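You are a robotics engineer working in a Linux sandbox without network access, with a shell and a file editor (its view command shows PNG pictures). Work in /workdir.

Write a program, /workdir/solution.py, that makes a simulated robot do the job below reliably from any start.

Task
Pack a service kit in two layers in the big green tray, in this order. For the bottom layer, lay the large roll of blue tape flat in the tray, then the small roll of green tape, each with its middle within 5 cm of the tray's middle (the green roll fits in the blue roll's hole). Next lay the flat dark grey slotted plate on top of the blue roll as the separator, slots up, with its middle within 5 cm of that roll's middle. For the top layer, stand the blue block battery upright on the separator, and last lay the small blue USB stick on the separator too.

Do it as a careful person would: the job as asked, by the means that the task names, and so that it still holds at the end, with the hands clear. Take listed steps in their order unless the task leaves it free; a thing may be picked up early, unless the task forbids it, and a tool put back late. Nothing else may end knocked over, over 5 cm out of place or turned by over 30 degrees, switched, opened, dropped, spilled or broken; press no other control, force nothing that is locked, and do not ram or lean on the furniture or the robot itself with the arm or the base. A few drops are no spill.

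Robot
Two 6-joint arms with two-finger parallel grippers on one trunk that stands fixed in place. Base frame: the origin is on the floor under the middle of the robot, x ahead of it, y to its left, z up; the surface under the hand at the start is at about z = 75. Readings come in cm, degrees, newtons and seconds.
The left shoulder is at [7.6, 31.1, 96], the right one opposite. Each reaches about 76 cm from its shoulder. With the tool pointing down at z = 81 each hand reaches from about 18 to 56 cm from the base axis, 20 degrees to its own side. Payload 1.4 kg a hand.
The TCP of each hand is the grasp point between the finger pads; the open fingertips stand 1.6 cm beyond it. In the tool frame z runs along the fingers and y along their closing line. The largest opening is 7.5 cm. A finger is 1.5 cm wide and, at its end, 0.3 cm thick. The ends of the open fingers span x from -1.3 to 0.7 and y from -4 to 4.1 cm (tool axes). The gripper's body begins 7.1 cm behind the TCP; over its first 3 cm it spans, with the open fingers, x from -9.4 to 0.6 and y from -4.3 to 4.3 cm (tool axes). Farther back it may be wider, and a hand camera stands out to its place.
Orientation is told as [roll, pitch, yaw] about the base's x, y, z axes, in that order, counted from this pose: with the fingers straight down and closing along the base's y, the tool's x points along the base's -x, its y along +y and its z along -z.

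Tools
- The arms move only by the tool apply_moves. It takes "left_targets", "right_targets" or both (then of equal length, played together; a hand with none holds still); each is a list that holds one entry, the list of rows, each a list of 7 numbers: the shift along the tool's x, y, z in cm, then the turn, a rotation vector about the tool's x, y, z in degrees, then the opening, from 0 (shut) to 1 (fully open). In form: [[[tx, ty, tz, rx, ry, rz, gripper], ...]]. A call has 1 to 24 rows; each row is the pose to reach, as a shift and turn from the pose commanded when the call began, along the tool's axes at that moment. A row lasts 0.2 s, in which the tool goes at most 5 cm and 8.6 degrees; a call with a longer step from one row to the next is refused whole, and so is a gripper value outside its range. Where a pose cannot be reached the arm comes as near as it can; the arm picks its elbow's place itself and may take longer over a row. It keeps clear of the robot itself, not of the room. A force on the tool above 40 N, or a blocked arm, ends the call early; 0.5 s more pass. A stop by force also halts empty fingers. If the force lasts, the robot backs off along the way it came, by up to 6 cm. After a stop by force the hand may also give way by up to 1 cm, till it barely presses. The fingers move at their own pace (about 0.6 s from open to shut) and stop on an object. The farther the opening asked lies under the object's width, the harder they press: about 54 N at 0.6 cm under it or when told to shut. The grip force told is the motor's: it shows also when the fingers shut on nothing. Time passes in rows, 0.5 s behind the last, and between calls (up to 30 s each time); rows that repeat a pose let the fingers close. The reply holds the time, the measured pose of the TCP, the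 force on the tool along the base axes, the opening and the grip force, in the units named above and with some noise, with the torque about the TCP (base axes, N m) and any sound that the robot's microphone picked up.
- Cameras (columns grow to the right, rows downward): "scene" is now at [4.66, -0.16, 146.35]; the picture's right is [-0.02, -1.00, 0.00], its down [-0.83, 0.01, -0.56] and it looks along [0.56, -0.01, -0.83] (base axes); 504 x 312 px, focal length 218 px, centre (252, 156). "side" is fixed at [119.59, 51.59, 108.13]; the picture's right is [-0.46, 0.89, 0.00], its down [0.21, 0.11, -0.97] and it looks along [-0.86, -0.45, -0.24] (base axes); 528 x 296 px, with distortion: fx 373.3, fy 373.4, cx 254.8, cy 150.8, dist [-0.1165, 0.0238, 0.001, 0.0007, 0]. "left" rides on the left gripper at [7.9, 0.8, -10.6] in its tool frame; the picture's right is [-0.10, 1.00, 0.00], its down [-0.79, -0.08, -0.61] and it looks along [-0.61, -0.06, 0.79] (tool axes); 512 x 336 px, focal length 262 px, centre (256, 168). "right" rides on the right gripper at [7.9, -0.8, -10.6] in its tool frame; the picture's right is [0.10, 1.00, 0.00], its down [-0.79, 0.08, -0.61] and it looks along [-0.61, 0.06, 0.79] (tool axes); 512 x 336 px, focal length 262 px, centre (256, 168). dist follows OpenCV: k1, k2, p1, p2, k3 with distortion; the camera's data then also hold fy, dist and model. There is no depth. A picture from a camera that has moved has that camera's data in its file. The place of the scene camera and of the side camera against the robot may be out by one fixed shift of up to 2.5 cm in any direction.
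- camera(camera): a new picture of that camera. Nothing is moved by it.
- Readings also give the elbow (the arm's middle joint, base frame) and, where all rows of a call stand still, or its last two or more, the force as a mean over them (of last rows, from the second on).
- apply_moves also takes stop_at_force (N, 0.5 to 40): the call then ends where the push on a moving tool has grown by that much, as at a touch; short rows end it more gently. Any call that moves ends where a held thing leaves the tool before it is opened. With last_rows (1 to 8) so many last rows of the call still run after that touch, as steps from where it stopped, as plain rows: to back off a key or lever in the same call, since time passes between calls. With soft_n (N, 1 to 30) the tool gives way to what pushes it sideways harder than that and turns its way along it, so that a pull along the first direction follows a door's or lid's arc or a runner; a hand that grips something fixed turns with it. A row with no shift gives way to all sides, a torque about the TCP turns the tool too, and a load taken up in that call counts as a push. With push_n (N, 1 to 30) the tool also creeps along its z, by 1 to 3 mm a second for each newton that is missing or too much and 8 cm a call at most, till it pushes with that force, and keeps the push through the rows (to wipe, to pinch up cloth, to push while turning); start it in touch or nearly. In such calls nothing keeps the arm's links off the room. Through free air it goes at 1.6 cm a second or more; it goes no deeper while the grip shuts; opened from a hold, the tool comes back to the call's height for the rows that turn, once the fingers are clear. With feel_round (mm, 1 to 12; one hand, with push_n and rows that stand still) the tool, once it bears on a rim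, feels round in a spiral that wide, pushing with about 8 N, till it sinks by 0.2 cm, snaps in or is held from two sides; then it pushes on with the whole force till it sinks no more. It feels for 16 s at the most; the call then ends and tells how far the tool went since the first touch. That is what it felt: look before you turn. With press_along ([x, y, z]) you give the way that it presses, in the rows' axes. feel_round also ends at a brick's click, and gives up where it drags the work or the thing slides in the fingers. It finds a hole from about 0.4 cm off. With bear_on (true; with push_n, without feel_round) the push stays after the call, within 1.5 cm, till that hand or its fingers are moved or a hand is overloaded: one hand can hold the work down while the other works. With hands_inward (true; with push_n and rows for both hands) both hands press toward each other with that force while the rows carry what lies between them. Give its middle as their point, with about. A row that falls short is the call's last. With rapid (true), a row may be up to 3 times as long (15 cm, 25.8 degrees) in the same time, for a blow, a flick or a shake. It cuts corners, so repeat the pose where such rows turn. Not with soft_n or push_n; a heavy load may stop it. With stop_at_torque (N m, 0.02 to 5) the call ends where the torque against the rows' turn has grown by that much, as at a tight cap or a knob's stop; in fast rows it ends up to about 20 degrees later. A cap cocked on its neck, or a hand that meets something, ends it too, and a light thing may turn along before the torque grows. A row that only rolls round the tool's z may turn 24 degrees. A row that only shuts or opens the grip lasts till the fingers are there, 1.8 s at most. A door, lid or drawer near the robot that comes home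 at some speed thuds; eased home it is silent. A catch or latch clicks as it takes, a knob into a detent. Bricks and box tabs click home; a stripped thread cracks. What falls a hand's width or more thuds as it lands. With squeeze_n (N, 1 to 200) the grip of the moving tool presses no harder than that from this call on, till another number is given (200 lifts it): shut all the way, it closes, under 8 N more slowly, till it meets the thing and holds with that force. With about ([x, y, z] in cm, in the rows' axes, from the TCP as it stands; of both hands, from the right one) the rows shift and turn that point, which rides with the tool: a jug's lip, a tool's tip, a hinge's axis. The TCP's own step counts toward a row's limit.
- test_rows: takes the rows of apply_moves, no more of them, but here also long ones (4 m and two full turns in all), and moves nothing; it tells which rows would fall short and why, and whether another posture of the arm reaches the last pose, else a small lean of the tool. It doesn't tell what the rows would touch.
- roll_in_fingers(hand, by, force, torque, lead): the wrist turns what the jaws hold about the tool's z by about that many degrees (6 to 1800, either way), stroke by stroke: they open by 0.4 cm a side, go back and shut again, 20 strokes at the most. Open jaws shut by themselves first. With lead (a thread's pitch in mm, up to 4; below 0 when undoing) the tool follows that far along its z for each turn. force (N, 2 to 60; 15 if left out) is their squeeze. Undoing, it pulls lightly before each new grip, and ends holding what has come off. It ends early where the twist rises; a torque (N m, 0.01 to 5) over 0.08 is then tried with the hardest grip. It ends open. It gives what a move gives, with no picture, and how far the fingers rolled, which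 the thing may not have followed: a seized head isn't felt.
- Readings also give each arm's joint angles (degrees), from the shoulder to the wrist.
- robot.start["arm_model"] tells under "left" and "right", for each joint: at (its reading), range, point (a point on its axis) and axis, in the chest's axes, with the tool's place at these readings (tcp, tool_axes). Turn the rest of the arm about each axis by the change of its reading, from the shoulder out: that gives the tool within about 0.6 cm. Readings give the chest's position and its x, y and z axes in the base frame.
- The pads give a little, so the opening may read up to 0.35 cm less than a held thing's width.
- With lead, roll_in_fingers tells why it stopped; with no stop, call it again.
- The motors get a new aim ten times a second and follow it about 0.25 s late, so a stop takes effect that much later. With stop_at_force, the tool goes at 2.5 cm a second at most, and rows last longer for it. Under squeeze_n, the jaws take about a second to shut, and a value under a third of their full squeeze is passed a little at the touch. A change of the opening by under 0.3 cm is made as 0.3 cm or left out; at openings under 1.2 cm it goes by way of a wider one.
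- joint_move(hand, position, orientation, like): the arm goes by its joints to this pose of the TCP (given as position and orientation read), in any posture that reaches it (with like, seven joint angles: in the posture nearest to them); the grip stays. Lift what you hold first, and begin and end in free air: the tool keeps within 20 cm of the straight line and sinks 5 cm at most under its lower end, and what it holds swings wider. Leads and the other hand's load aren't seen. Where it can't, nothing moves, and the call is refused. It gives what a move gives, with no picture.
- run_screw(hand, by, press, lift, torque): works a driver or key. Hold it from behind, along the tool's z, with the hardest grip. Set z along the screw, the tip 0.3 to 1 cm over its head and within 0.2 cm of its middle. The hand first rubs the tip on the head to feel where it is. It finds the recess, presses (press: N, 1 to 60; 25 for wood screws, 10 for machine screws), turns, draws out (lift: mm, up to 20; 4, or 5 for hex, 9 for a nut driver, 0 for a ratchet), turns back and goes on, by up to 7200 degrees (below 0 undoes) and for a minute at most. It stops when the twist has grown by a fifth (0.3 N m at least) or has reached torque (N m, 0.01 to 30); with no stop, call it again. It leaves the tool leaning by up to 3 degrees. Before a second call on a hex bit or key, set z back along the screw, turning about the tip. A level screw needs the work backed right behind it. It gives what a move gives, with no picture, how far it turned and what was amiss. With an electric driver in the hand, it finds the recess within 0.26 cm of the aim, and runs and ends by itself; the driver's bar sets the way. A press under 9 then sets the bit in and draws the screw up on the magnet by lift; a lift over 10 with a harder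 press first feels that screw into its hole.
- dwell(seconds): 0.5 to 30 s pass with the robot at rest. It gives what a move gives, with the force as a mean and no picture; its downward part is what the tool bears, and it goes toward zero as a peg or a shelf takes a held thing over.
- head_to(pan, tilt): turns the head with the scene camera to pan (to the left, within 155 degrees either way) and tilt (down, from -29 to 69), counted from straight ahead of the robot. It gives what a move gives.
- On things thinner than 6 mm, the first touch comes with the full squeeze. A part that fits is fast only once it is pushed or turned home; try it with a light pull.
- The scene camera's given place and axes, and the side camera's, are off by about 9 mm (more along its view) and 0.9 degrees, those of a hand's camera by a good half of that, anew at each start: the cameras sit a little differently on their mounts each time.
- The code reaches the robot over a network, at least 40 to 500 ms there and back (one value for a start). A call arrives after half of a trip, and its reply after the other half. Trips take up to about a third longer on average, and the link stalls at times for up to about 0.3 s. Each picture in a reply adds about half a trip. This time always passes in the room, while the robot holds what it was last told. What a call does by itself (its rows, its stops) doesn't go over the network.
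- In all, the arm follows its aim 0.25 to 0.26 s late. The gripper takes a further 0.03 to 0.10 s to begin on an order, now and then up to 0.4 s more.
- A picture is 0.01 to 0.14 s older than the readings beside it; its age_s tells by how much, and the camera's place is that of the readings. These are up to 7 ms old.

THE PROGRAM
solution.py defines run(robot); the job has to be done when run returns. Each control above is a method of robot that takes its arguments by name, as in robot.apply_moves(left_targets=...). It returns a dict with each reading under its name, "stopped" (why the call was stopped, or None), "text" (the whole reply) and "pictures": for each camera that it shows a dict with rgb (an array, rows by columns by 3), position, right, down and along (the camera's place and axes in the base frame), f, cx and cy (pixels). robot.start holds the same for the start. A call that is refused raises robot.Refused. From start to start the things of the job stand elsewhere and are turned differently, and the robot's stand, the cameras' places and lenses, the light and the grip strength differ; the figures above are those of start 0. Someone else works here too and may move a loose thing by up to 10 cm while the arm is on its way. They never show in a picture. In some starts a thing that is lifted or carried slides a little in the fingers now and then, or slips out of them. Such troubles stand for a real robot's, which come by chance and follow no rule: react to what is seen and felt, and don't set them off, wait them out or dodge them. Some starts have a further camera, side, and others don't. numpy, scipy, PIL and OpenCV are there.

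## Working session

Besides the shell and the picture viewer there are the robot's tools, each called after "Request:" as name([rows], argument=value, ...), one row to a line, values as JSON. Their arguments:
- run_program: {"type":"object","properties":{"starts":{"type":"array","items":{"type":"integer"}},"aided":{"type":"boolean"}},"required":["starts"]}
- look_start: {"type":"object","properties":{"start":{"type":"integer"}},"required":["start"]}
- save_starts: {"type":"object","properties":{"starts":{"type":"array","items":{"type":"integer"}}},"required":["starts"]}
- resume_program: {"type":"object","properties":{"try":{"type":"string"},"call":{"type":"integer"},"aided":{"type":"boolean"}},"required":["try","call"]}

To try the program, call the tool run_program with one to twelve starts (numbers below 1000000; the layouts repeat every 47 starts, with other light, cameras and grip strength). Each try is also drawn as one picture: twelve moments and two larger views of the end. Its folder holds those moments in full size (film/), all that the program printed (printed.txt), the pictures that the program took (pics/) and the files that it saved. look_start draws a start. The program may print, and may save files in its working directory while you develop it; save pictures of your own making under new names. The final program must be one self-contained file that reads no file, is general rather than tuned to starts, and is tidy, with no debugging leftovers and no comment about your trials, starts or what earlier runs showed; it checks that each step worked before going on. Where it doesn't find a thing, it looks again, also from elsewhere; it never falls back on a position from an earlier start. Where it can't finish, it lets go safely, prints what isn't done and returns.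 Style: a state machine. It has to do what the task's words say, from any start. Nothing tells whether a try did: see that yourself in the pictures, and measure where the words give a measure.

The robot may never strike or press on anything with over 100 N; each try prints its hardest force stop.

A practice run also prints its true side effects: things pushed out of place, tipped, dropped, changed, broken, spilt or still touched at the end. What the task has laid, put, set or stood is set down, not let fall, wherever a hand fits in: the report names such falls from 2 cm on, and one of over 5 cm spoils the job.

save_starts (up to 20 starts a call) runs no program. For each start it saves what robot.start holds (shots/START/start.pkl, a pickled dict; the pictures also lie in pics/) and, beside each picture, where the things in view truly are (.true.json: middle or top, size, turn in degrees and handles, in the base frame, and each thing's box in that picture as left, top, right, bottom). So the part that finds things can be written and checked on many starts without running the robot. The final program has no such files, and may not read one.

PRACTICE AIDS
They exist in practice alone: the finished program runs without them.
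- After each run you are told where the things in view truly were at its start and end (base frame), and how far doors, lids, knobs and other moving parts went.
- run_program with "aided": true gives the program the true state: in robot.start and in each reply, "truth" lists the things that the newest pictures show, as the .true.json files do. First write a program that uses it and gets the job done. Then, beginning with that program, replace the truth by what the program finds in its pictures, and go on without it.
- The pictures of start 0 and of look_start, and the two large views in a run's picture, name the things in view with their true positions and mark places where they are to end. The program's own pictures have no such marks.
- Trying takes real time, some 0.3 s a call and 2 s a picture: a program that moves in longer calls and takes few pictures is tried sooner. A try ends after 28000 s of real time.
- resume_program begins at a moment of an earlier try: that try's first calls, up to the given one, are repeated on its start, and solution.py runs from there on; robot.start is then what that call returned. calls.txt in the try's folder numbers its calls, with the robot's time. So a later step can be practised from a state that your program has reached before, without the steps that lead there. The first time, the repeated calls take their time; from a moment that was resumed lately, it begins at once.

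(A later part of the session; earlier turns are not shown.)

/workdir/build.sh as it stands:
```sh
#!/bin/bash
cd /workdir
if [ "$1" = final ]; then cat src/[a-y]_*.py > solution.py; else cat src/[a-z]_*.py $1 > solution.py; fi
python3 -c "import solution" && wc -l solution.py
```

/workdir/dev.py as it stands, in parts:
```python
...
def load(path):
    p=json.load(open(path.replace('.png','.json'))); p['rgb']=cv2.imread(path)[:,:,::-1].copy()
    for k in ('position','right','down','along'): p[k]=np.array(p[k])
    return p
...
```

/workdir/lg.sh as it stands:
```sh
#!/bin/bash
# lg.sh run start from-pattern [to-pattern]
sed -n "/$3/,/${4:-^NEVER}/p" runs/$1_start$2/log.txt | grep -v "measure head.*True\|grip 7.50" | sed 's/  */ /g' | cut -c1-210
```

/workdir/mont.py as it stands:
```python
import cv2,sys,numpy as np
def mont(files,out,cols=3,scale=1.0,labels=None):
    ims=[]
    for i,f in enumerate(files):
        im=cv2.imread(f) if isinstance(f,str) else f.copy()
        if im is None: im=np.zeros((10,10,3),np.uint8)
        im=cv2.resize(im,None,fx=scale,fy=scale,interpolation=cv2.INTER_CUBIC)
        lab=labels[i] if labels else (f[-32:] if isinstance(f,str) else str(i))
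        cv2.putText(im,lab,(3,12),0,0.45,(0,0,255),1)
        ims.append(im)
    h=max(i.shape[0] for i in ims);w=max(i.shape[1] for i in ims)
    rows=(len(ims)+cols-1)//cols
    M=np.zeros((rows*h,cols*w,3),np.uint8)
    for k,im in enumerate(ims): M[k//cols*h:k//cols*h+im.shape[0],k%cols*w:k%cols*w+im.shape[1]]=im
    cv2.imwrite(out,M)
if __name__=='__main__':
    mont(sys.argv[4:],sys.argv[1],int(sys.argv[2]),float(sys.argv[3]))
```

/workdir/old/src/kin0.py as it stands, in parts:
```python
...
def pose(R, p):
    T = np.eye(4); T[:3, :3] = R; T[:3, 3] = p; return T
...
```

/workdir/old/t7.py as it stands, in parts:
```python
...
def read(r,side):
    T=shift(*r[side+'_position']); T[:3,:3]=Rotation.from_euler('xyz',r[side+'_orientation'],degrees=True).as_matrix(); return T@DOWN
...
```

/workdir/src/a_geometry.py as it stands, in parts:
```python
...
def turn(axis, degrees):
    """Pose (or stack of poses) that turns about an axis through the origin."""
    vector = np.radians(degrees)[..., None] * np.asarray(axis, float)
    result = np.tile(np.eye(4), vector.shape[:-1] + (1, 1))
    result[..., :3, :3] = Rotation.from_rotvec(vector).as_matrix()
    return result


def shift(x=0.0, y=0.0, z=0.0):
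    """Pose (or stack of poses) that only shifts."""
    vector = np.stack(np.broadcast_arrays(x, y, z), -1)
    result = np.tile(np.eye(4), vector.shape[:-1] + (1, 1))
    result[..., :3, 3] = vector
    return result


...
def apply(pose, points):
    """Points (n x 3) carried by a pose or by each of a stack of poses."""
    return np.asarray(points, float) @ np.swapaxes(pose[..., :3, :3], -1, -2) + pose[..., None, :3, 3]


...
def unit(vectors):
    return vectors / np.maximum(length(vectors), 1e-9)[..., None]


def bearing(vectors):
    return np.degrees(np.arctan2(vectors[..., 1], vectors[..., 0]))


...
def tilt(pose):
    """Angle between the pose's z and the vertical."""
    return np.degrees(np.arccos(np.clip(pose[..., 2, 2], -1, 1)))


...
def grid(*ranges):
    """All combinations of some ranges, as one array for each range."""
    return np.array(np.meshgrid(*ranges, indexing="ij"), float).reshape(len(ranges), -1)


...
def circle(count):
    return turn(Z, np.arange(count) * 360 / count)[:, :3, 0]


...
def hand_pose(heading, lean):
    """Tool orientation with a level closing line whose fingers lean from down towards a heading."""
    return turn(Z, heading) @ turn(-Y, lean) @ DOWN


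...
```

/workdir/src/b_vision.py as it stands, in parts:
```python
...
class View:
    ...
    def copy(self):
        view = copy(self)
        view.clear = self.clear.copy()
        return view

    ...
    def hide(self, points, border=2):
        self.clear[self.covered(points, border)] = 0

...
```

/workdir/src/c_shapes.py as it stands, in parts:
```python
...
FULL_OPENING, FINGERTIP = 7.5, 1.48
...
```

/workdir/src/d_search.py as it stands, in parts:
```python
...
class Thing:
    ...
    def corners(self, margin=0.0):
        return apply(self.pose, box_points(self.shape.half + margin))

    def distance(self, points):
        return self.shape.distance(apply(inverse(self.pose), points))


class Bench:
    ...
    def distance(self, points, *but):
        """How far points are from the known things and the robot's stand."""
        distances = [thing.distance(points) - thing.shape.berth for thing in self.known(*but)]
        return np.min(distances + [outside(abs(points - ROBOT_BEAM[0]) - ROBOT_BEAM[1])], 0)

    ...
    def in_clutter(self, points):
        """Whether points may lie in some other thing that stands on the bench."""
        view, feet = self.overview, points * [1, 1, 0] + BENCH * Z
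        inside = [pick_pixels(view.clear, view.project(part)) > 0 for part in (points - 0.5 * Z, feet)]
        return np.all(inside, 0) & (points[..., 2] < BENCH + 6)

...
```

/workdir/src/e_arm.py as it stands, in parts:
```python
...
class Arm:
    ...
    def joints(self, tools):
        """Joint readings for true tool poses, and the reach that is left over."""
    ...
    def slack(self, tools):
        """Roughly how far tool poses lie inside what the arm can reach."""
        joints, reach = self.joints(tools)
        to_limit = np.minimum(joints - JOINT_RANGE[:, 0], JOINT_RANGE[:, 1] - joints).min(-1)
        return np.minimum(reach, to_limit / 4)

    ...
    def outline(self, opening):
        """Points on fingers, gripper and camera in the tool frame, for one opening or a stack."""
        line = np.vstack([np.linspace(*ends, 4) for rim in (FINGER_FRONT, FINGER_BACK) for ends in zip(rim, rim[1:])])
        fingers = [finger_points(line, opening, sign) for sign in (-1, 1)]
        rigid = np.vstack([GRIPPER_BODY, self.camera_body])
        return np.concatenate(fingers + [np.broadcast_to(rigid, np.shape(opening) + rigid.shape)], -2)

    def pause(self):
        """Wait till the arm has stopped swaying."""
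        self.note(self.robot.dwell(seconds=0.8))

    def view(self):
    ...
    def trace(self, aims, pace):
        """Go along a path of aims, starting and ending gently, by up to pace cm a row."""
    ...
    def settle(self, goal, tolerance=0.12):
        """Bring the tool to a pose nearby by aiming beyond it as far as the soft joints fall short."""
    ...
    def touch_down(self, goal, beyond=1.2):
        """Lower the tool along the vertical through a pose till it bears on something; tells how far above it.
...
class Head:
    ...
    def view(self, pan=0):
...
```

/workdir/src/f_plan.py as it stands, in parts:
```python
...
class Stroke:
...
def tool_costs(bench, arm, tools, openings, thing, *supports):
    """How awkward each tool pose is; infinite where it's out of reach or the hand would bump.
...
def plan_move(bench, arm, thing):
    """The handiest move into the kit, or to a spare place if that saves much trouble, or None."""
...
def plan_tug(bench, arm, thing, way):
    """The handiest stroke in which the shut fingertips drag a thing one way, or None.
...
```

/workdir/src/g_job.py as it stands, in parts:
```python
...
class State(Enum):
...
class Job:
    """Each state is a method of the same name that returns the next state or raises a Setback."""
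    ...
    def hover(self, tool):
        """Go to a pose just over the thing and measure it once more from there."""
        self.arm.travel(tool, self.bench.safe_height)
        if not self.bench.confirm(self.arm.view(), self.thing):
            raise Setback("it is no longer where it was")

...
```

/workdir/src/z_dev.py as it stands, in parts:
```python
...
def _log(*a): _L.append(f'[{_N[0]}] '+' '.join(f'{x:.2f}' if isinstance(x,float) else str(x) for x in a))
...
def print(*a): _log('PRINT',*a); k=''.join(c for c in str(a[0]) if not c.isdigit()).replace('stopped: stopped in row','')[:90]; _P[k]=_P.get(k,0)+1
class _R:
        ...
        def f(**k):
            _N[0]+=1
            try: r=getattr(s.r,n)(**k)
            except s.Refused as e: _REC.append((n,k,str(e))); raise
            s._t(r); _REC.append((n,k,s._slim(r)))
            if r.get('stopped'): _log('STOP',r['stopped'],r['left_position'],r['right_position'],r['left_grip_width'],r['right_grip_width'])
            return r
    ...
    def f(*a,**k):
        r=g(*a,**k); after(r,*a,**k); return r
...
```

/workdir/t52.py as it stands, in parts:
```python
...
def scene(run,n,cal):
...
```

View /workdir/runs/032_start41/pics/000_scene.png

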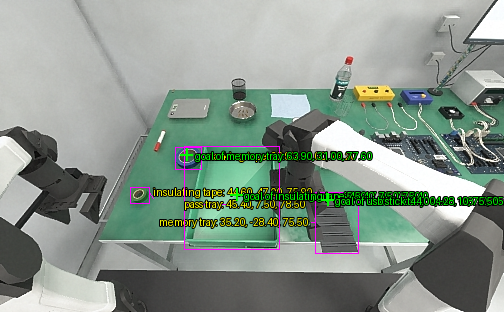

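```bash
cd /workdir && grep -h "cal \|final" runs/030_start41/log.txt runs/030_start88/log.txt | cut -c1-150; cat > t57.py <<'E'
exec(open('t52.py').read().split("if __name__")[0])
import re
def cal(run): return [float(x) for x in re.findall(r'-?\d+\.\d*',[l for l in open(f'runs/{run}/log.txt') if '] cal' in l][1].split('cal')[1])]
def desc(b,a,t,T,op):
    P=apply(T,a.outline(op)); return f'lean {180-tilt(T):.0f} q{a.joints(T)[0][[2,4,5]].round()} slack {a.slack(T):.1f} room {b.distance(P,t).min():.1f} low {P[a.outline(op)[:,2]<-3,2].min()-75:.1f} clut {b.in_clutter(P).sum()}'
if __name__=='__main__':
  for run,n in (('030_start41',235),('030_start88',266)):
    j,b=scene(run,n,cal(run)); a=j.arms[1]; t=b.stick
    t.pose=shift(76.1,-11.9,75.45)@turn(Z,-169); b.overview.hide(t.corners(.5))
    print(run,plan_move(b,a,t))
    for w in circle(24):
        k=plan_tug(b,a,t,w)
        if k: print(round(bearing(w)),round(k.cost,1),desc(b,a,t,k.start,0.))
E
python3 t57.py
```

```text
[390] cal [ 0.01  0.01  0.05  0.81  1.95  1.73 -0.23]
[390] cal [-0.    0.14  0.24  4.24  0.11  0.22 -0.11]
[390] final green tray [45.45  6.89 78.5 ] yaw -0 tilt 0 ERR [ 0.05 -0.61 -0.  ] yaw 1 truetilt 0
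[390] final blue roll [44.13  4.8  76.65] yaw -45 tilt 0 ERR [ 0.13 -0.3   0.05] yaw 178 truetilt 0
[390] final green roll [43.63  4.56 76.35] yaw -60 tilt 0 ERR [ 0.23 -0.24  0.05] yaw -174 truetilt 0
[390] final slotted plate [43.87  4.81 78.4 ] yaw -112 tilt 0 ERR [0.17 0.11 0.  ] yaw 180 truetilt 0
[390] final battery [46.86  7.39 81.3 ] yaw -20 tilt 0 ERR [0.16 0.09 0.  ] yaw 179 truetilt 0
[390] final USB stick [77.51 -9.66 75.45] yaw -177 tilt 0 ERR [0.61 0.14 0.05] yaw -0 truetilt 0
[401] cal [ 0.    0.    0.04  0.66  1.8   1.71 -0.25]
[401] cal [ 0.01  0.15  0.24  4.4   0.36 -0.12 -0.1 ]
[401] final green tray [45.27  7.33 78.5 ] yaw -1 tilt 0 ERR [-0.13 -0.17 -0.  ] yaw -0 truetilt 0
[401] final blue roll [43.99  5.45 76.65] yaw -47 tilt 0 ERR [ 0.29 -0.25  0.05] yaw 179 truetilt 0
[401] final green roll [43.89  5.82 76.35] yaw -47 tilt 0 ERR [ 0.19 -0.18  0.05] yaw -163 truetilt 0
[401] final slotted plate [44.08  5.25 78.4 ] yaw -115 tilt 0 ERR [0.28 0.15 0.  ] yaw -179 truetilt 0
[401] final battery [47.15  7.67 81.3 ] yaw 154 tilt 0 ERR [0.25 0.27 0.  ] yaw 0 truetilt 0
[401] final USB stick [ 80.96 -11.08  75.45] yaw -157 tilt 0 ERR [1.06 0.02 0.05] yaw -1 truetilt 0
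030_start41 None
0 21.1 lean 55 q[  75.   64. -110.] slack 2.0 room 0.9 low 1.7 clut 0
15 21.3 lean 55 q[  75.   63. -111.] slack 1.7 room 1.7 low 1.7 clut 2
30 21.7 lean 55 q[  74.   62. -112.] slack 1.5 room 2.7 low 1.7 clut 3
45 24.6 lean 60 q[  70.   60. -110.] slack 2.0 room 3.0 low 0.9 clut 2
030_start88 None
0 21.6 lean 55 q[  75.   64. -110.] slack 2.0 room 1.0 low 1.7 clut 4
15 21.5 lean 55 q[  75.   63. -111.] slack 1.8 room 1.8 low 1.7 clut 7
30 21.5 lean 55 q[  74.   62. -112.] slack 1.6 room 2.8 low 1.7 clut 6
45 25.2 lean 60 q[  70.   59. -110.] slack 2.1 room 3.0 low 0.9 clut 3
-120 22.2 lean 60 q[  44.   62. -107.] slack 1.0 room 0.3 low 0.9 clut 8
-90 24.0 lean 50 q[ 42. 102. 101.] slack 0.8 room 0.4 low 2.6 clut 0
-75 23.6 lean 50 q[ 47. 102. 101.] slack 1.3 room 0.3 low 2.6 clut 0
-15 25.3 lean 60 q[  76.   62. -107.] slack 2.7 room 0.3 low 0.9 clut 4
```

```bash
cd /workdir && cat exp5.py; echo ------; cat exp6.py; echo -----; cat calls.py; sed -n 228,240p runs/030_start41/calls.txt | cut -c1-150; grep -h "tug cost" runs/0[12]*/log.txt | wc -l
```

```text
# ---- EXPERIMENT: resume with the knowledge of an earlier try
_init=Job.__init__
def _init2(s,robot):
    run,n='/workdir/runs/025_start157/',226
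    rec=_pk.load(open(run+'rec.pkl','rb')); e=[e for e in _pk.load(open(run+'ds.pkl','rb')) if e['n']<=n][-1]
    robot.start=rec[0][2]; _REC[0]=rec[0]; _init(s,robot)
    for a in s.arms: a.pause(); a.aim=a.reading
    s.arms[1].opening=0; s.arms[1].calibration.errors=np.array([-0.02,0,-0.23,-3.94,0.03,-4.5,-0.27]); c=s.arms[1].calibration; c.doubt=e['doubt']-c.drift; c.lasting=c.errors,c.doubt; s.head.aligned=True
    b=s.bench
    for t in [b.tray]+b.kit: t.pose,t.packed,t.handled=e['known'][t.name]; t.set_down=t.packed
    s.arm=s.arms[1]; s.thing=b.stick
Job.__init__=_init2
------

# ---- EXPERIMENT: resume early in a try
_init=Job.__init__
def _init2(s,robot):
    rec=_pk.load(open('/workdir/runs/025_start237/rec.pkl','rb'))
    robot.start=rec[0][2]; _REC[0]=rec[0]; _init(s,robot)
    for a in s.arms: a.pause(); a.aim=a.reading
Job.__init__=_init2
_ins=Job.inspect
Job.inspect=lambda s: State.FINISH if s.thing is s.bench.green else _ins(s)
-----
import pickle,numpy as np,sys
np.set_printoptions(precision=1,suppress=True,linewidth=200)
rec=pickle.load(open(f'runs/{sys.argv[1]}_start{sys.argv[2]}/rec.pkl','rb')); s=sys.argv[5]
for n in range(int(sys.argv[3]),int(sys.argv[4])):
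    c=rec[n]; r=c[2]
    if s+'_position' in r: print(n,c[0][:5],[(len(v[0]),np.round(v[0][-1][:3],1).tolist()) for k,v in c[1].items() if 'targets' in k],r[s+'_position'],r[s+'_orientation'],r[s+'_wrist_force'],r[s+'_grip_width'],[(t['centre'],t['yaw'],t.get('tilt')) for t in r.get('truth') or [] if t['name']==sys.argv[6]])
228 405.8 s apply_moves
229 406.0 s camera
230 412.9 s apply_moves
231 414.4 s dwell
232 414.7 s camera
233 418.4 s apply_moves
234 420.0 s dwell
235 420.2 s camera
236 428.6 s apply_moves
237 429.7 s apply_moves
238 432.5 s apply_moves
239 434.1 s dwell
240 434.3 s camera
166
```

```bash
cd /workdir && cat > exp7.py <<'E'

# ---- EXPERIMENT: resume with the knowledge of an earlier try
_init=Job.__init__
def _init2(s,robot):
    run,n='/workdir/runs/030_start41/',232
    rec=_pk.load(open(run+'rec.pkl','rb')); e=[e for e in _pk.load(open(run+'ds.pkl','rb')) if e['n']<=n][-1]
    robot.start=rec[0][2]; _REC[0]=rec[0]; _init(s,robot)
    for a in s.arms: a.pause(); a.aim=a.reading
    s.arms[1].calibration.errors=np.array([0,0.14,0.24,4.24,0.11,0.22,-0.11]); c=s.arms[1].calibration; c.doubt=e['doubt']-c.drift; c.lasting=c.errors,c.doubt; s.head.aligned=True
    b=s.bench
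    for t in [b.tray]+b.kit: t.pose,t.packed,t.handled=e['known'][t.name]; t.set_down=t.packed
    s.arm=s.arms[1]; s.thing=b.stick; b.stick.pose=shift(76,-12,75.45)@turn(Z,-170)
Job.__init__=_init2
E
cp exp7.py exp8.py; cat >> exp8.py <<'E'
def _plan(s):
    bench,arm,thing=s.bench,s.arm,s.thing
    if len(thing.tried)>1: return State.FINISH
    way=unit((arm.base-thing.pose[:3,3])*[1,1,0])
    aside, lean, roll = grid(np.arange(-45, 46, 7.5), np.arange(0, 66, 5), np.arange(-90, 91, 30))
    hands = hand_pose(bearing(thing.pose[:3, 3] - arm.base) + aside, lean) @ turn(Z, roll) @ shift(z=-FINGERTIP)
    x,y,_=apply(thing.pose,thing.shape.solid)[0]+0.5*way
    starts=shift(x,y,75.9)@hands
    drags = shift(*np.outer(way, np.linspace(0, 5.5, 4)))
    costs = np.max([tool_costs(bench, arm, drag @ starts, 0.0, thing) for drag in drags], 0) / 2+lean/100
    k=costs.argmin(); _log('press',costs[k],aside[k],lean[k],roll[k],arm.joints(starts[k]))
    s.stroke=Stroke(starts[k],drags[-1],costs[k]); return State.TUG
def _tug(self):
        arm, thing, stroke = self.arm, self.thing, self.stroke
        thing.tried.append(stroke.start)
        planned, arm.opening = thing.pose, 0.0
        self.hover(shift(z=3) @ stroke.start)
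        start = shift(*(thing.pose - planned)[:3, 3]) @ stroke.start
        arm.settle(shift(z=1) @ start, tolerance=0.2)
        arm.touch_down(start); arm.view()
        arm.trace([stroke.drag @ arm.aim], pace=0.6); arm.view()
        thing.pose = stroke.drag @ thing.pose
        return State.SURVEY
Job.plan=_plan; Job.tug=_tug
E
./build.sh exp8.py
```

```text
1805 solution.py
```

Request:
resume_program(try="030_start41", call=229, aided=true)

```text
start 41: the program ran to its end; ended at 562 s after 81 calls; force stops 0; side effects: none; picture: runs/033_start41/film.png
truly, at the start (base frame, cm): masking tape middle [63.9, 31.0, 76.2], turned 179.0 degrees; pass crate top [45.4, 7.5, 75.4], turned -1.0 degrees; insulating tape middle [44.6, 47.0, 75.9], turned 172.0 degrees; memory tray middle [35.2, -28.4, 75.5], turned 92.0 degrees; block battery middle [65.1, -11.9, 77.4], turned 93.0 degrees; usb stick middle [75.5, -12.2, 75.4], turned -170.0 degrees; pass tray middle [45.4, 7.5, 78.5], turned -1.0 degrees
truly, at the end (base frame, cm): masking tape middle [44.0, 5.1, 76.6], turned 137.0 degrees; pass crate top [45.4, 7.5, 75.4], turned -1.0 degrees; insulating tape middle [43.4, 4.8, 76.3], turned 114.0 degrees; memory tray middle [43.7, 4.7, 78.4], turned 68.0 degrees; block battery middle [46.7, 7.3, 81.3], turned 161.0 degrees; usb stick middle [75.2, -12.3, 75.4], turned -171.0 degrees; bench brush middle [60.0, -33.0, 76.7], turned -90.0 degrees; lot book middle [60.5, -47.0, 75.3], turned -90.0 degrees
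truly, parts that move: parts scale tare button slides from 0 (shut) to 2 (open) mm: -0 at the start, -0 to -0 on the way, -0 at the end
1x Not done: the USB stick is not packed.
```

```bash
cd /workdir && ./lg.sh 033 41 "PLAN USB" | head -40; python3 calls.py 033 41 10 40 right 'usb stick' | cut -c1-200; ls runs/033_start41/pics
```

```text
10 apply [(1, [0.0, -0.0, -0.0])] [26.05, -41.98, 100.04] [-0.1, 0.0, -24.6] [1.8, -0.8, 2.0] 7.46 [([75.5, -12.2, 75.4], -170.0, 0)]
12 apply [(20, [-25.4, 32.2, 8.2])] [62.69, -23.58, 92.16] [-4.3, -38.9, 46.7] [-1.3, -0.6, 0.6] 7.46 [([75.5, -12.2, 75.4], -170.0, 0)]
13 dwell [] [62.69, -23.57, 92.16] [-4.3, -38.9, 46.7] [1.4, -0.5, 0.3] 7.46 [([75.5, -12.2, 75.4], -170.0, 0)]
15 apply [(15, [-12.4, -0.0, 9.6])] [73.76, -12.76, 93.25] [-57.0, -22.8, 118.1] [-1.3, -0.1, 1.0] 0.0 [([75.5, -12.2, 75.4], -170.0, 0)]
16 apply [(10, [4.1, 7.5, 5.8])] [74.54, -12.45, 83.04] [-56.9, -22.9, 118.2] [-2.5, -0.6, 1.9] 0.0 [([75.5, -12.2, 75.4], -170.0, 0)]
17 dwell [] [74.54, -12.45, 83.03] [-56.8, -22.9, 118.2] [-3.2, -0.8, 1.2] 0.0 [([75.5, -12.2, 75.4], -170.0, 0)]
19 apply [(7, [1.4, 2.5, 1.6])] [74.5, -12.57, 79.41] [-55.6, -22.9, 118.4] [-16.5, -2.8, 3.8] 0.0 [([75.5, -12.2, 75.4], -170.0, 0)]
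20 apply [(2, [-0.1, -0.3, -0.1])] [74.58, -12.43, 79.62] [-55.7, -22.9, 118.6] [-8.6, -1.8, 2.0] 0.0 [([75.5, -12.2, 75.4], -170.0, 0)]
21 apply [(1, [0.1, 0.1, 0.1])] [74.65, -12.39, 79.5] [-55.8, -22.9, 118.6] [1.5, 0.7, 0.5] 0.0 [([75.5, -12.2, 75.4], -170.0, 0)]
22 apply [(1, [0.1, 0.1, 0.1])] [74.68, -12.44, 79.45] [-55.8, -22.9, 118.6] [0.0, 1.1, 1.7] 0.0 [([75.5, -12.2, 75.4], -170.0, 0)]
23 apply [(1, [0.1, 0.2, 0.1])] [74.64, -12.49, 79.27] [-55.7, -22.9, 118.5] [-2.7, -0.4, 2.5] 0.0 [([75.5, -12.2, 75.4], -170.0, 0)]
24 apply [(1, [0.1, 0.1, 0.1])] [74.61, -12.53, 79.03] [-55.7, -22.9, 118.5] [-8.0, -1.3, 2.4] 0.0 [([75.5, -12.2, 75.4], -170.0, 0)]
25 apply [(1, [0.1, 0.1, 0.1])] [74.65, -12.52, 79.02] [-55.9, -22.9, 118.6] [-6.9, -1.3, 3.5] 0.0 [([75.5, -12.2, 75.4], -170.0, 0)]
26 apply [(1, [0.1, 0.2, 0.1])] [74.76, -12.48, 79.04] [-56.3, -22.7, 118.8] [-8.8, -1.6, 3.0] 0.0 [([75.5, -12.2, 75.4], -170.0, 0)]
27 apply [(1, [0.1, 0.2, 0.1])] [74.81, -12.43, 79.01] [-56.5, -22.7, 118.9] [-10.2, -2.7, 4.1] 0.0 [([75.5, -12.2, 75.4], -170.0, 0)]
28 apply [(1, [0.1, 0.2, 0.0])] [74.97, -12.45, 79.05] [-57.2, -22.5, 119.1] [3.3, 0.8, 1.5] 0.0 [([75.5, -12.2, 75.4], -170.0, 0)]
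29 apply [(1, [0.1, 0.2, 0.0])] [74.99, -12.4, 79.02] [-57.5, -22.4, 119.2] [1.5, 0.0, 1.6] 0.0 [([75.5, -12.2, 75.4], -170.0, 0)]
30 dwell [] [75.01, -12.41, 78.99] [-57.5, -22.4, 119.3] [0.9, 1.0, 1.4] 0.0 [([75.5, -12.2, 75.4], -170.0, 0)]
32 apply [(16, [-1.2, 3.5, -4.1])] [69.9, -13.53, 78.14] [-58.2, -21.9, 120.1] [6.0, 1.7, -2.3] 0.0 [([75.3, -12.3, 75.4], -170.0, 0)]
33 dwell [] [69.9, -13.54, 78.14] [-58.2, -21.9, 120.1] [5.3, 1.9, -1.0] 0.0 [([75.3, -12.3, 75.4], -170.0, 0)]
35 apply [(11, [-5.2, -9.8, -5.7])] [69.31, -13.4, 88.16] [-57.2, -22.3, 119.9] [-0.1, -0.1, -2.3] 0.0 [([75.3, -12.3, 75.4], -170.0, 0)]
36 apply [(24, [1.9, 16.3, -46.2])] [31.44, -42.2, 98.28] [1.8, -6.0, -12.5] [4.6, -1.0, 2.2] 0.0 [([75.3, -12.3, 75.4], -170.0, 0)]
37 apply [(7, [5.0, -0.8, -2.2])] [26.17, -41.92, 100.0] [0.4, -0.1, -24.6] [1.5, -1.1, 2.1] 0.0 [([75.3, -12.3, 75.4], -170.0, 0)]
39 apply [(23, [-14.8, 44.3, 9.5])] [57.83, -8.16, 91.08] [3.8, -33.1, -17.1] [-7.1, -4.3, -1.0] 0.0 [([75.3, -12.3, 75.4], -170.0, 0)]
269_scene.json
269_scene.png
273_scene.json
273_scene.png
277_right.json
277_right.png
280_scene.json
280_scene.png
283_right.json
283_right.png
287_right.json
287_right.png
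301_right.json
301_right.png
304_right.json
304_right.png
309_scene.json
309_scene.png
313_right.json
313_right.png
316_right.json
316_right.png
322_right.json
322_right.png
338_right.json
338_right.png
341_right.json
341_right.png
346_scene.json
346_scene.png
350_right.json
350_right.png
353_right.json
353_right.png
```

```bash
cd /workdir && sed 's/  */ /g' runs/033_start41/log.txt | cut -c1-200 | grep -v "measure head" | head -40; python3 - <<'E'
from mont import mont
import cv2
fs=[f'runs/033_start41/pics/{n}_right.png' for n in (283,287,301,304,338,341)]
mont([cv2.imread(f) for f in fs],'v/a.png',3,1.0,[f[-13:] for f in fs])
E
```

```text
[2] SURVEY USB stick
[4] INSPECT battery
[8] measure hand battery True 1.00/1.0/0.93/0 [46.83 7.49 81.3 ] yaw -19 tilt 0 ERR [0.13 0.19 0. ] yaw 180 truetilt 0
[8] SURVEY battery
[11] INSPECT USB stick
[14] measure hand USB stick True 0.93/1.0/0.98/0 [ 75.68 -11.95 75.45] yaw -169 tilt 0 ERR [0.18 0.25 0.05] yaw 1 truetilt 0
[14] press 2.10 30.00 55.00 -60.00 (array([ 11.43, 76.82, 47.26, 1.27, 63.3 , -80.77]), np.float64(1.3856071175970848))
[18] confirm USB stick True 0.98/1.0/0.91/0 [ 75.76 -12.03 75.45] yaw -169 tilt 0 ERR [0.26 0.17 0.05] yaw 1 truetilt 0
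[20] settle [ 0.07 -0.13 0.12]
[29] touch [ 0.26 -1.62 0.21 0.38 0.17 0.25]
[34] SURVEY USB stick
[38] INSPECT USB stick
[40] grip 7.50 7.50
[42] measure hand USB stick True 0.90/1.0/0.85/1 [ 76.1 -12.28 75.45] yaw -171 tilt 0 ERR [0.8 0.02 0.05] yaw -1 truetilt 0
[45] measure hand USB stick True 1.00/1.0/0.85/0 [ 76.61 -12.43 75.45] yaw -175 tilt 0 ERR [ 1.31 -0.13 0.05] yaw -5 truetilt 0
[45] press 1.85 30.00 55.00 -60.00 (array([ 10.77, 81.31, 38.14, 6.14, 63.08, -80.87]), np.float64(0.5979839357169303))
[50] confirm USB stick True 0.93/1.0/0.86/0 [ 75.69 -12.41 75.45] yaw -170 tilt 0 ERR [ 0.39 -0.11 0.05] yaw -0 truetilt 0
[55] settle [0.11 0.07 0.16]
[64] touch [ 0.16 -1.26 0.11 0.26 0.03 1.13]
[69] SURVEY USB stick
[73] INSPECT USB stick
[75] grip 7.50 7.48
[77] measure hand USB stick True 0.98/1.0/0.93/0 [ 75.79 -12.03 75.45] yaw -171 tilt 0 ERR [0.59 0.27 0.05] yaw 0 truetilt 0
[80] measure hand USB stick True 1.00/1.0/0.93/0 [ 76.34 -11.89 75.45] yaw -171 tilt 0 ERR [1.14 0.41 0.05] yaw 0 truetilt 0
[80] FINISH USB stick
[81] PRINT Not done: the USB stick is not packed.
[81] cal [0. 0. 0. 0. 0. 0. 0.]
[81] cal [ 0. 0.14 0.24 4.24 0.11 0.22 -0.11]
[81] final green tray [45.04 8.24 78.5 ] yaw -0 tilt 0 ERR [-0.36 0.74 -0. ] yaw 1 truetilt 0
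[81] final blue roll [43.29 5.51 76.65] yaw -45 tilt 0 ERR [-0.71 0.41 0.05] yaw 178 truetilt 0
[81] final green roll [42.78 5.27 76.35] yaw -60 tilt 0 ERR [-0.62 0.47 0.05] yaw -174 truetilt 0
[81] final slotted plate [43.03 5.52 78.4 ] yaw -112 tilt 0 ERR [-0.67 0.82 0. ] yaw 180 truetilt 0
[81] final battery [46.83 7.49 81.3 ] yaw -19 tilt 0 ERR [0.13 0.19 0. ] yaw 180 truetilt 0
[81] final USB stick [ 76.34 -11.89 75.45] yaw -171 tilt 0 ERR [1.14 0.41 0.05] yaw 0 truetilt 0
[81] cpu 13.56
```

View /workdir/v/a.png

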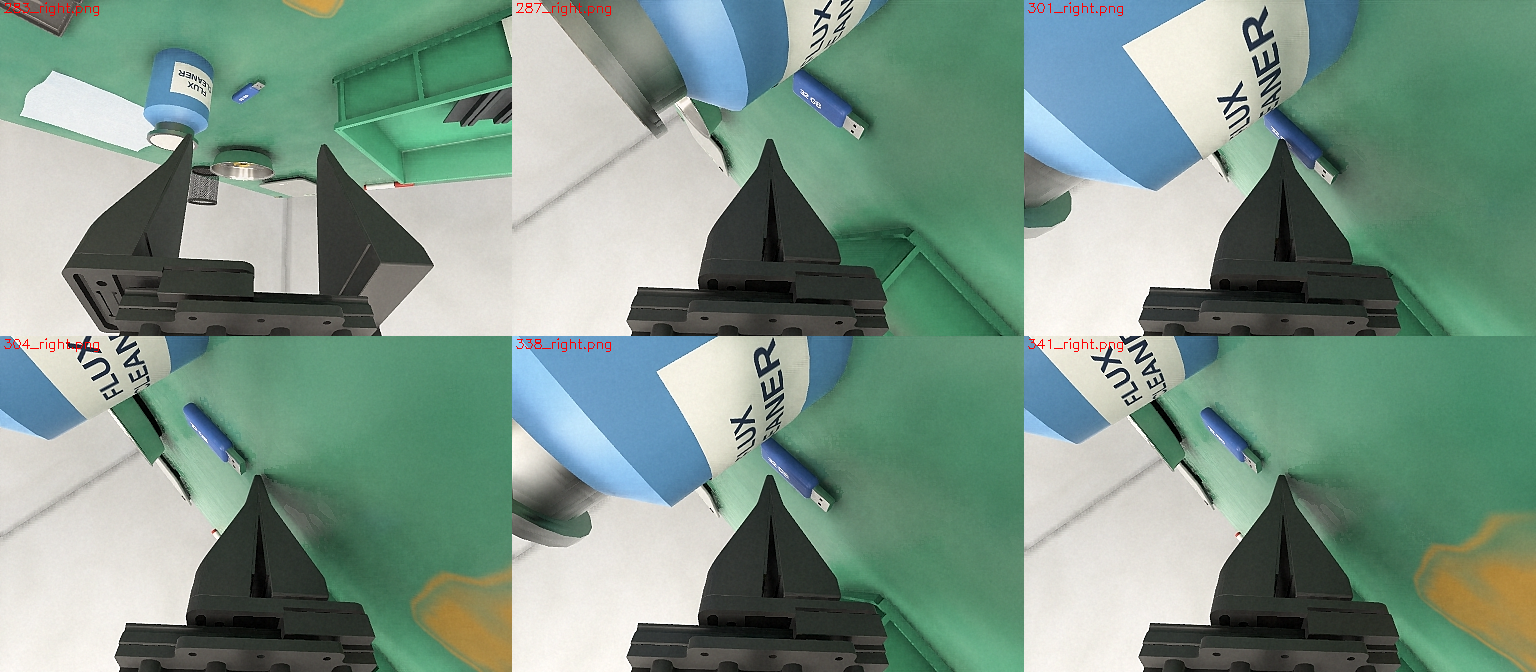

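```bash
cd /workdir && cat > t58.py <<'E'
exec(open('t57.py').read().split("if __name__==")[0])
for run,n in (('030_start41',235),):
    j,b=scene(run,n,cal(run)); a=j.arms[1]; t=b.stick
    t.pose=shift(76.1,-11.9,75.45)@turn(Z,-169); b.overview.hide(t.corners(.5)); base=b.tray.pose
    for d in (3,6):
      b.tray.pose=shift(y=d)@base
      print(run,d,plan_move(b,a,t))
      for w in circle(24)[7:19]:
        k=plan_tug(b,a,t,w)
        if k: print(round(bearing(w)),round(k.cost,1),desc(b,a,t,k.start,0.))
E
python3 t58.py; grep -h "\] cal" runs/0[12]*/log.txt | awk 'NR%2==0' | sed 's/.*cal//; s/[][]//g' | awk '{print $4}' | sort -n | tr '\n' ' '
```

```text
030_start41 3 None
105 23.1 lean 55 q[  48.   62. -112.] slack 1.5 room 4.9 low 1.7 clut 1
120 20.1 lean 60 q[ 42.  60. -80.] slack 0.8 room 5.5 low 1.2 clut 7
135 25.2 lean 60 q[  52.   68. -104.] slack 1.9 room 3.8 low 0.9 clut 1
150 18.0 lean 60 q[  45.   68. -104.] slack 1.1 room 3.7 low 0.9 clut 5
-135 14.7 lean 60 q[ 39.  79. -97.] slack 0.6 room 0.6 low 0.9 clut 0
-120 17.1 lean 55 q[  39.   72. -103.] slack 0.6 room 1.0 low 1.7 clut 0
-105 24.6 lean 55 q[  47.   72. -103.] slack 1.3 room 1.0 low 1.7 clut 0
-90 22.5 lean 50 q[  40.   74. -104.] slack 0.7 room 0.7 low 2.6 clut 0
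030_start41 6 None
105 18.2 lean 55 q[ 43.  69. -76.] slack 0.9 room 6.6 low 2.0 clut 3
120 18.0 lean 55 q[  51.   77. -100.] slack 1.9 room 5.4 low 1.7 clut 0
135 17.9 lean 55 q[  47.   77. -100.] slack 1.3 room 5.2 low 1.7 clut 0
150 12.7 lean 60 q[ 46.  84. -94.] slack 1.3 room 4.4 low 0.9 clut 0
-135 15.0 lean 60 q[ 39.  79. -97.] slack 0.6 room 2.5 low 0.9 clut 0
-120 16.3 lean 55 q[ 37.  87. -92.] slack 0.5 room 1.4 low 1.7 clut 0
-105 23.8 lean 55 q[ 46.  88. -92.] slack 1.2 room 1.5 low 1.7 clut 0
-90 19.8 lean 55 q[ 38.  87. -62.] slack 0.6 room 1.0 low 2.0 clut 0
-8.21 -6.78 -4.24 -4.14 -3.97 -3.94 -3.94 -2.5 -2.45 -2.38 -2.37 -2.35 -2.27 -2.26 -2.23 -2.16 -2.14 -2.12 -2.12 -2.11 -2.09 -2.08 -2.05 -2.02 -2.02 -1.9 -1.87 -1.77 -1.76 -1.71 -1.6 -1.59 -1.58 -1.54 -1.52 -1.46 -1.44 -1.42 -1.42 -1.42 -1.41 -1.4 -1.39 -1.37 -1.33 -1.33 -1.33 -1.32 -1.3 -1.3 -1.21 -1.2 -1.17 -1.15 -1.13 -1.1 -1.04 -1.01 -0.93 -0.77 -0.65 -0.62 -0.61 -0.54 -0.51 -0.48 -0.44 -0.42 -0.4 -0.39 -0.38 -0.38 -0.34 -0.33 -0.33 -0.31 -0.28 -0.26 -0.26 -0.17 -0.14 -0.1 -0.04 -0.02 0. 0. 0. 0. 0.05 0.08 0.12 0.15 0.16 0.18 0.2 0.23 0.26 0.26 0.26 0.37 0.41 0.45 0.47 0.62 0.65 0.65 0.71 0.74 0.75 0.8 0.8 0.87 0.96 0.98 1.23 1.38 1.42 1.51 1.51 1.55 1.59 1.72 1.77 1.79 1.82 1.83 2.36 2.37 2.46 2.48 2.51 2.52 2.56 2.63 2.65 2.82 2.83 3.01 3.93 3.96 4.01 4.05 4.12 4.32 4.34 4.51 4.64 4.93 4.94 5.12 5.17 5.23 
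```

```bash
cd /workdir && python3 t14.py 3 41; python3 calls.py 030 41 152 186 right 'block battery' | cut -c1-190; python3 - <<'E'
from mont import mont
import cv2,glob
fs=sorted(glob.glob('runs/030_start41/pics/*_right.png'))
import pickle
rec=pickle.load(open('runs/030_start41/rec.pkl','rb'))
ims=[rec[n][2]['pictures']['right']['rgb'][:,:,::-1].copy() for n in (152,156,178,195)]
mont(ims,'v/a.png',2,1.0,['152','156','178','195'])
E
```

```text
41 0.4s/11.3s MOVE 6.5 w2.6 sk12 lean 35 q[43. 91.  2.] room 0.7 clut 0 TUG 7.0 [-4.8 -2.8] lean 45 q[ 48.  57. -70.] room 2.1 clut 0
153 apply [(6, [-5.0, 1.5, 5.6])] [63.33, -9.69, 89.07] [22.7, -38.7, 10.5] [-7.2, -1.2, 0.5] 0.0 [([65.1, -11.9, 77.4], 93.0, 0)]
154 apply [(7, [4.7, -2.3, 5.5])] [63.55, -9.7, 81.71] [22.8, -39.2, 10.4] [0.3, -0.7, 1.9] 0.0 [([65.1, -11.9, 77.4], 93.0, 0)]
155 dwell [] [63.55, -9.71, 81.7] [22.8, -39.1, 10.4] [-0.6, 0.6, 2.2] 0.0 [([65.1, -11.9, 77.4], 93.0, 0)]
157 apply [(6, [2.0, -1.2, 1.9])] [63.53, -9.59, 79.7] [24.2, -38.7, 9.6] [-5.6, -0.4, 3.8] 0.0 [([65.1, -11.9, 77.4], 93.0, 0)]
158 apply [(3, [0.6, -0.6, 0.3])] [63.66, -9.59, 79.6] [24.3, -38.9, 9.6] [-2.9, 0.1, 4.2] 0.0 [([65.2, -11.9, 77.4], 93.0, 1)]
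159 apply [(2, [0.3, -0.4, -0.2])] [63.6, -9.63, 79.56] [24.2, -38.5, 9.7] [-2.2, 0.9, 3.7] 0.0 [([65.1, -12.0, 77.4], 93.0, 0)]
160 apply [(2, [0.2, -0.3, -0.2])] [63.62, -9.71, 79.55] [23.9, -38.5, 9.9] [0.0, 1.4, 3.7] 0.0 [([65.1, -12.0, 77.4], 93.0, 0)]
161 apply [(2, [0.2, -0.2, -0.2])] [63.54, -9.81, 79.54] [23.7, -38.3, 10.1] [-5.0, 0.6, 3.6] 0.0 [([65.1, -12.0, 77.4], 94.0, 0)]
162 apply [(1, [0.2, -0.1, 0.1])] [63.57, -9.84, 79.53] [23.6, -38.3, 10.0] [1.1, 3.2, 3.7] 0.0 [([65.1, -12.1, 77.4], 94.0, 0)]
163 apply [(1, [0.2, -0.1, 0.1])] [63.63, -9.85, 79.49] [23.7, -38.4, 10.0] [3.1, 3.6, 4.4] 0.0 [([65.1, -12.1, 77.4], 94.0, 0)]
164 apply [(1, [0.2, -0.1, 0.1])] [63.64, -9.84, 79.47] [24.0, -38.8, 9.9] [5.1, 3.4, 5.9] 0.0 [([65.2, -12.1, 77.4], 94.0, 0)]
165 apply [(1, [0.2, -0.1, 0.1])] [63.63, -9.8, 79.42] [24.2, -39.1, 9.9] [7.5, 3.1, 5.0] 0.0 [([65.2, -12.1, 77.4], 94.0, 0)]
166 apply [(1, [0.2, -0.1, 0.1])] [63.64, -9.82, 79.36] [24.3, -39.2, 9.9] [4.9, 2.8, 5.6] 0.0 [([65.2, -12.1, 77.4], 94.0, 0)]
167 apply [(1, [0.2, -0.1, 0.1])] [63.64, -9.82, 79.29] [24.4, -39.5, 9.9] [4.2, 3.0, 6.2] 0.0 [([65.2, -12.1, 77.4], 94.0, 0)]
168 apply [(11, [-7.9, 5.0, -7.1])] [63.33, -9.67, 85.88] [24.7, -38.6, 10.0] [-0.6, 0.1, -2.6] 0.0 [([65.1, -12.1, 77.4], 98.0, 0)]
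169 apply [(24, [24.6, -7.8, -44.1])] [26.52, -42.12, 100.05] [0.2, -0.2, -24.7] [3.4, -1.7, 0.5] 0.0 [([65.1, -12.1, 77.4], 98.0, 0)]
171 apply [(20, [-19.2, 36.5, 9.2])] [58.92, -17.48, 91.1] [-3.0, -28.4, 47.6] [-7.5, -1.8, -1.9] 0.0 [([65.1, -12.1, 77.4], 98.0, 0)]
172 apply [(4, [-0.0, 0.0, 0.0])] [59.04, -17.45, 91.13] [-3.2, -28.6, 47.7] [-7.3, -1.5, -1.9] 7.45 [([65.1, -12.1, 77.4], 98.0, 0)]
173 dwell [] [59.04, -17.44, 91.13] [-3.2, -28.6, 47.7] [-7.2, -1.1, -0.7] 7.45 [([65.1, -12.1, 77.4], 98.0, 0)]
175 apply [(6, [-6.4, 1.5, 7.2])] [64.23, -9.99, 87.0] [-2.7, -48.1, 41.1] [6.3, 1.0, -0.1] 0.0 [([65.1, -12.1, 77.4], 98.0, 0)]
176 apply [(7, [4.8, 0.2, 4.2])] [64.44, -9.88, 81.97] [-3.5, -49.3, 41.8] [-2.0, -1.6, 1.9] 0.0 [([65.1, -12.1, 77.4], 98.0, 0)]
177 dwell [] [64.43, -9.87, 81.95] [-3.5, -49.3, 41.8] [-2.4, -0.9, 1.7] 0.0 [([65.1, -12.1, 77.4], 98.0, 0)]
179 apply [(6, [2.2, 0.5, 2.1])] [65.03, -8.83, 80.5] [-3.8, -51.7, 43.1] [-5.7, -1.5, 3.6] 0.0 [([65.1, -12.1, 77.4], 98.0, 0)]
180 apply [(3, [1.1, 0.0, -0.1])] [65.04, -8.85, 80.26] [-3.4, -50.8, 42.7] [-6.1, -1.8, 4.5] 0.0 [([65.1, -12.1, 77.4], 98.0, 0)]
181 apply [(3, [0.6, 0.0, -0.5])] [64.97, -8.88, 80.21] [-3.3, -50.4, 42.6] [3.4, 1.8, 2.8] 0.0 [([65.0, -12.1, 77.4], 98.0, 2)]
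182 apply [(3, [0.4, -0.2, -0.4])] [64.44, -8.98, 80.06] [-2.1, -49.1, 41.7] [0.1, 1.7, 2.3] 0.0 [([64.8, -12.2, 77.5], 99.0, 7)]
183 apply [(2, [0.2, -0.3, -0.1])] [64.35, -9.04, 80.04] [-2.1, -48.9, 41.6] [5.2, 2.5, 2.7] 0.0 [([64.7, -12.3, 77.5], 99.0, 9)]
184 apply [(10, [-8.9, 0.4, -5.7])] [64.09, -8.93, 85.98] [-1.1, -47.8, 41.3] [-0.6, 0.1, -1.9] 0.0 [([65.0, -12.2, 77.4], 102.0, 0)]
185 apply [(24, [23.6, -1.0, -46.4])] [26.52, -42.08, 99.9] [0.4, 0.0, -24.3] [3.0, -1.3, 0.7] 0.0 [([65.0, -12.2, 77.4], 102.0, 0)]
```

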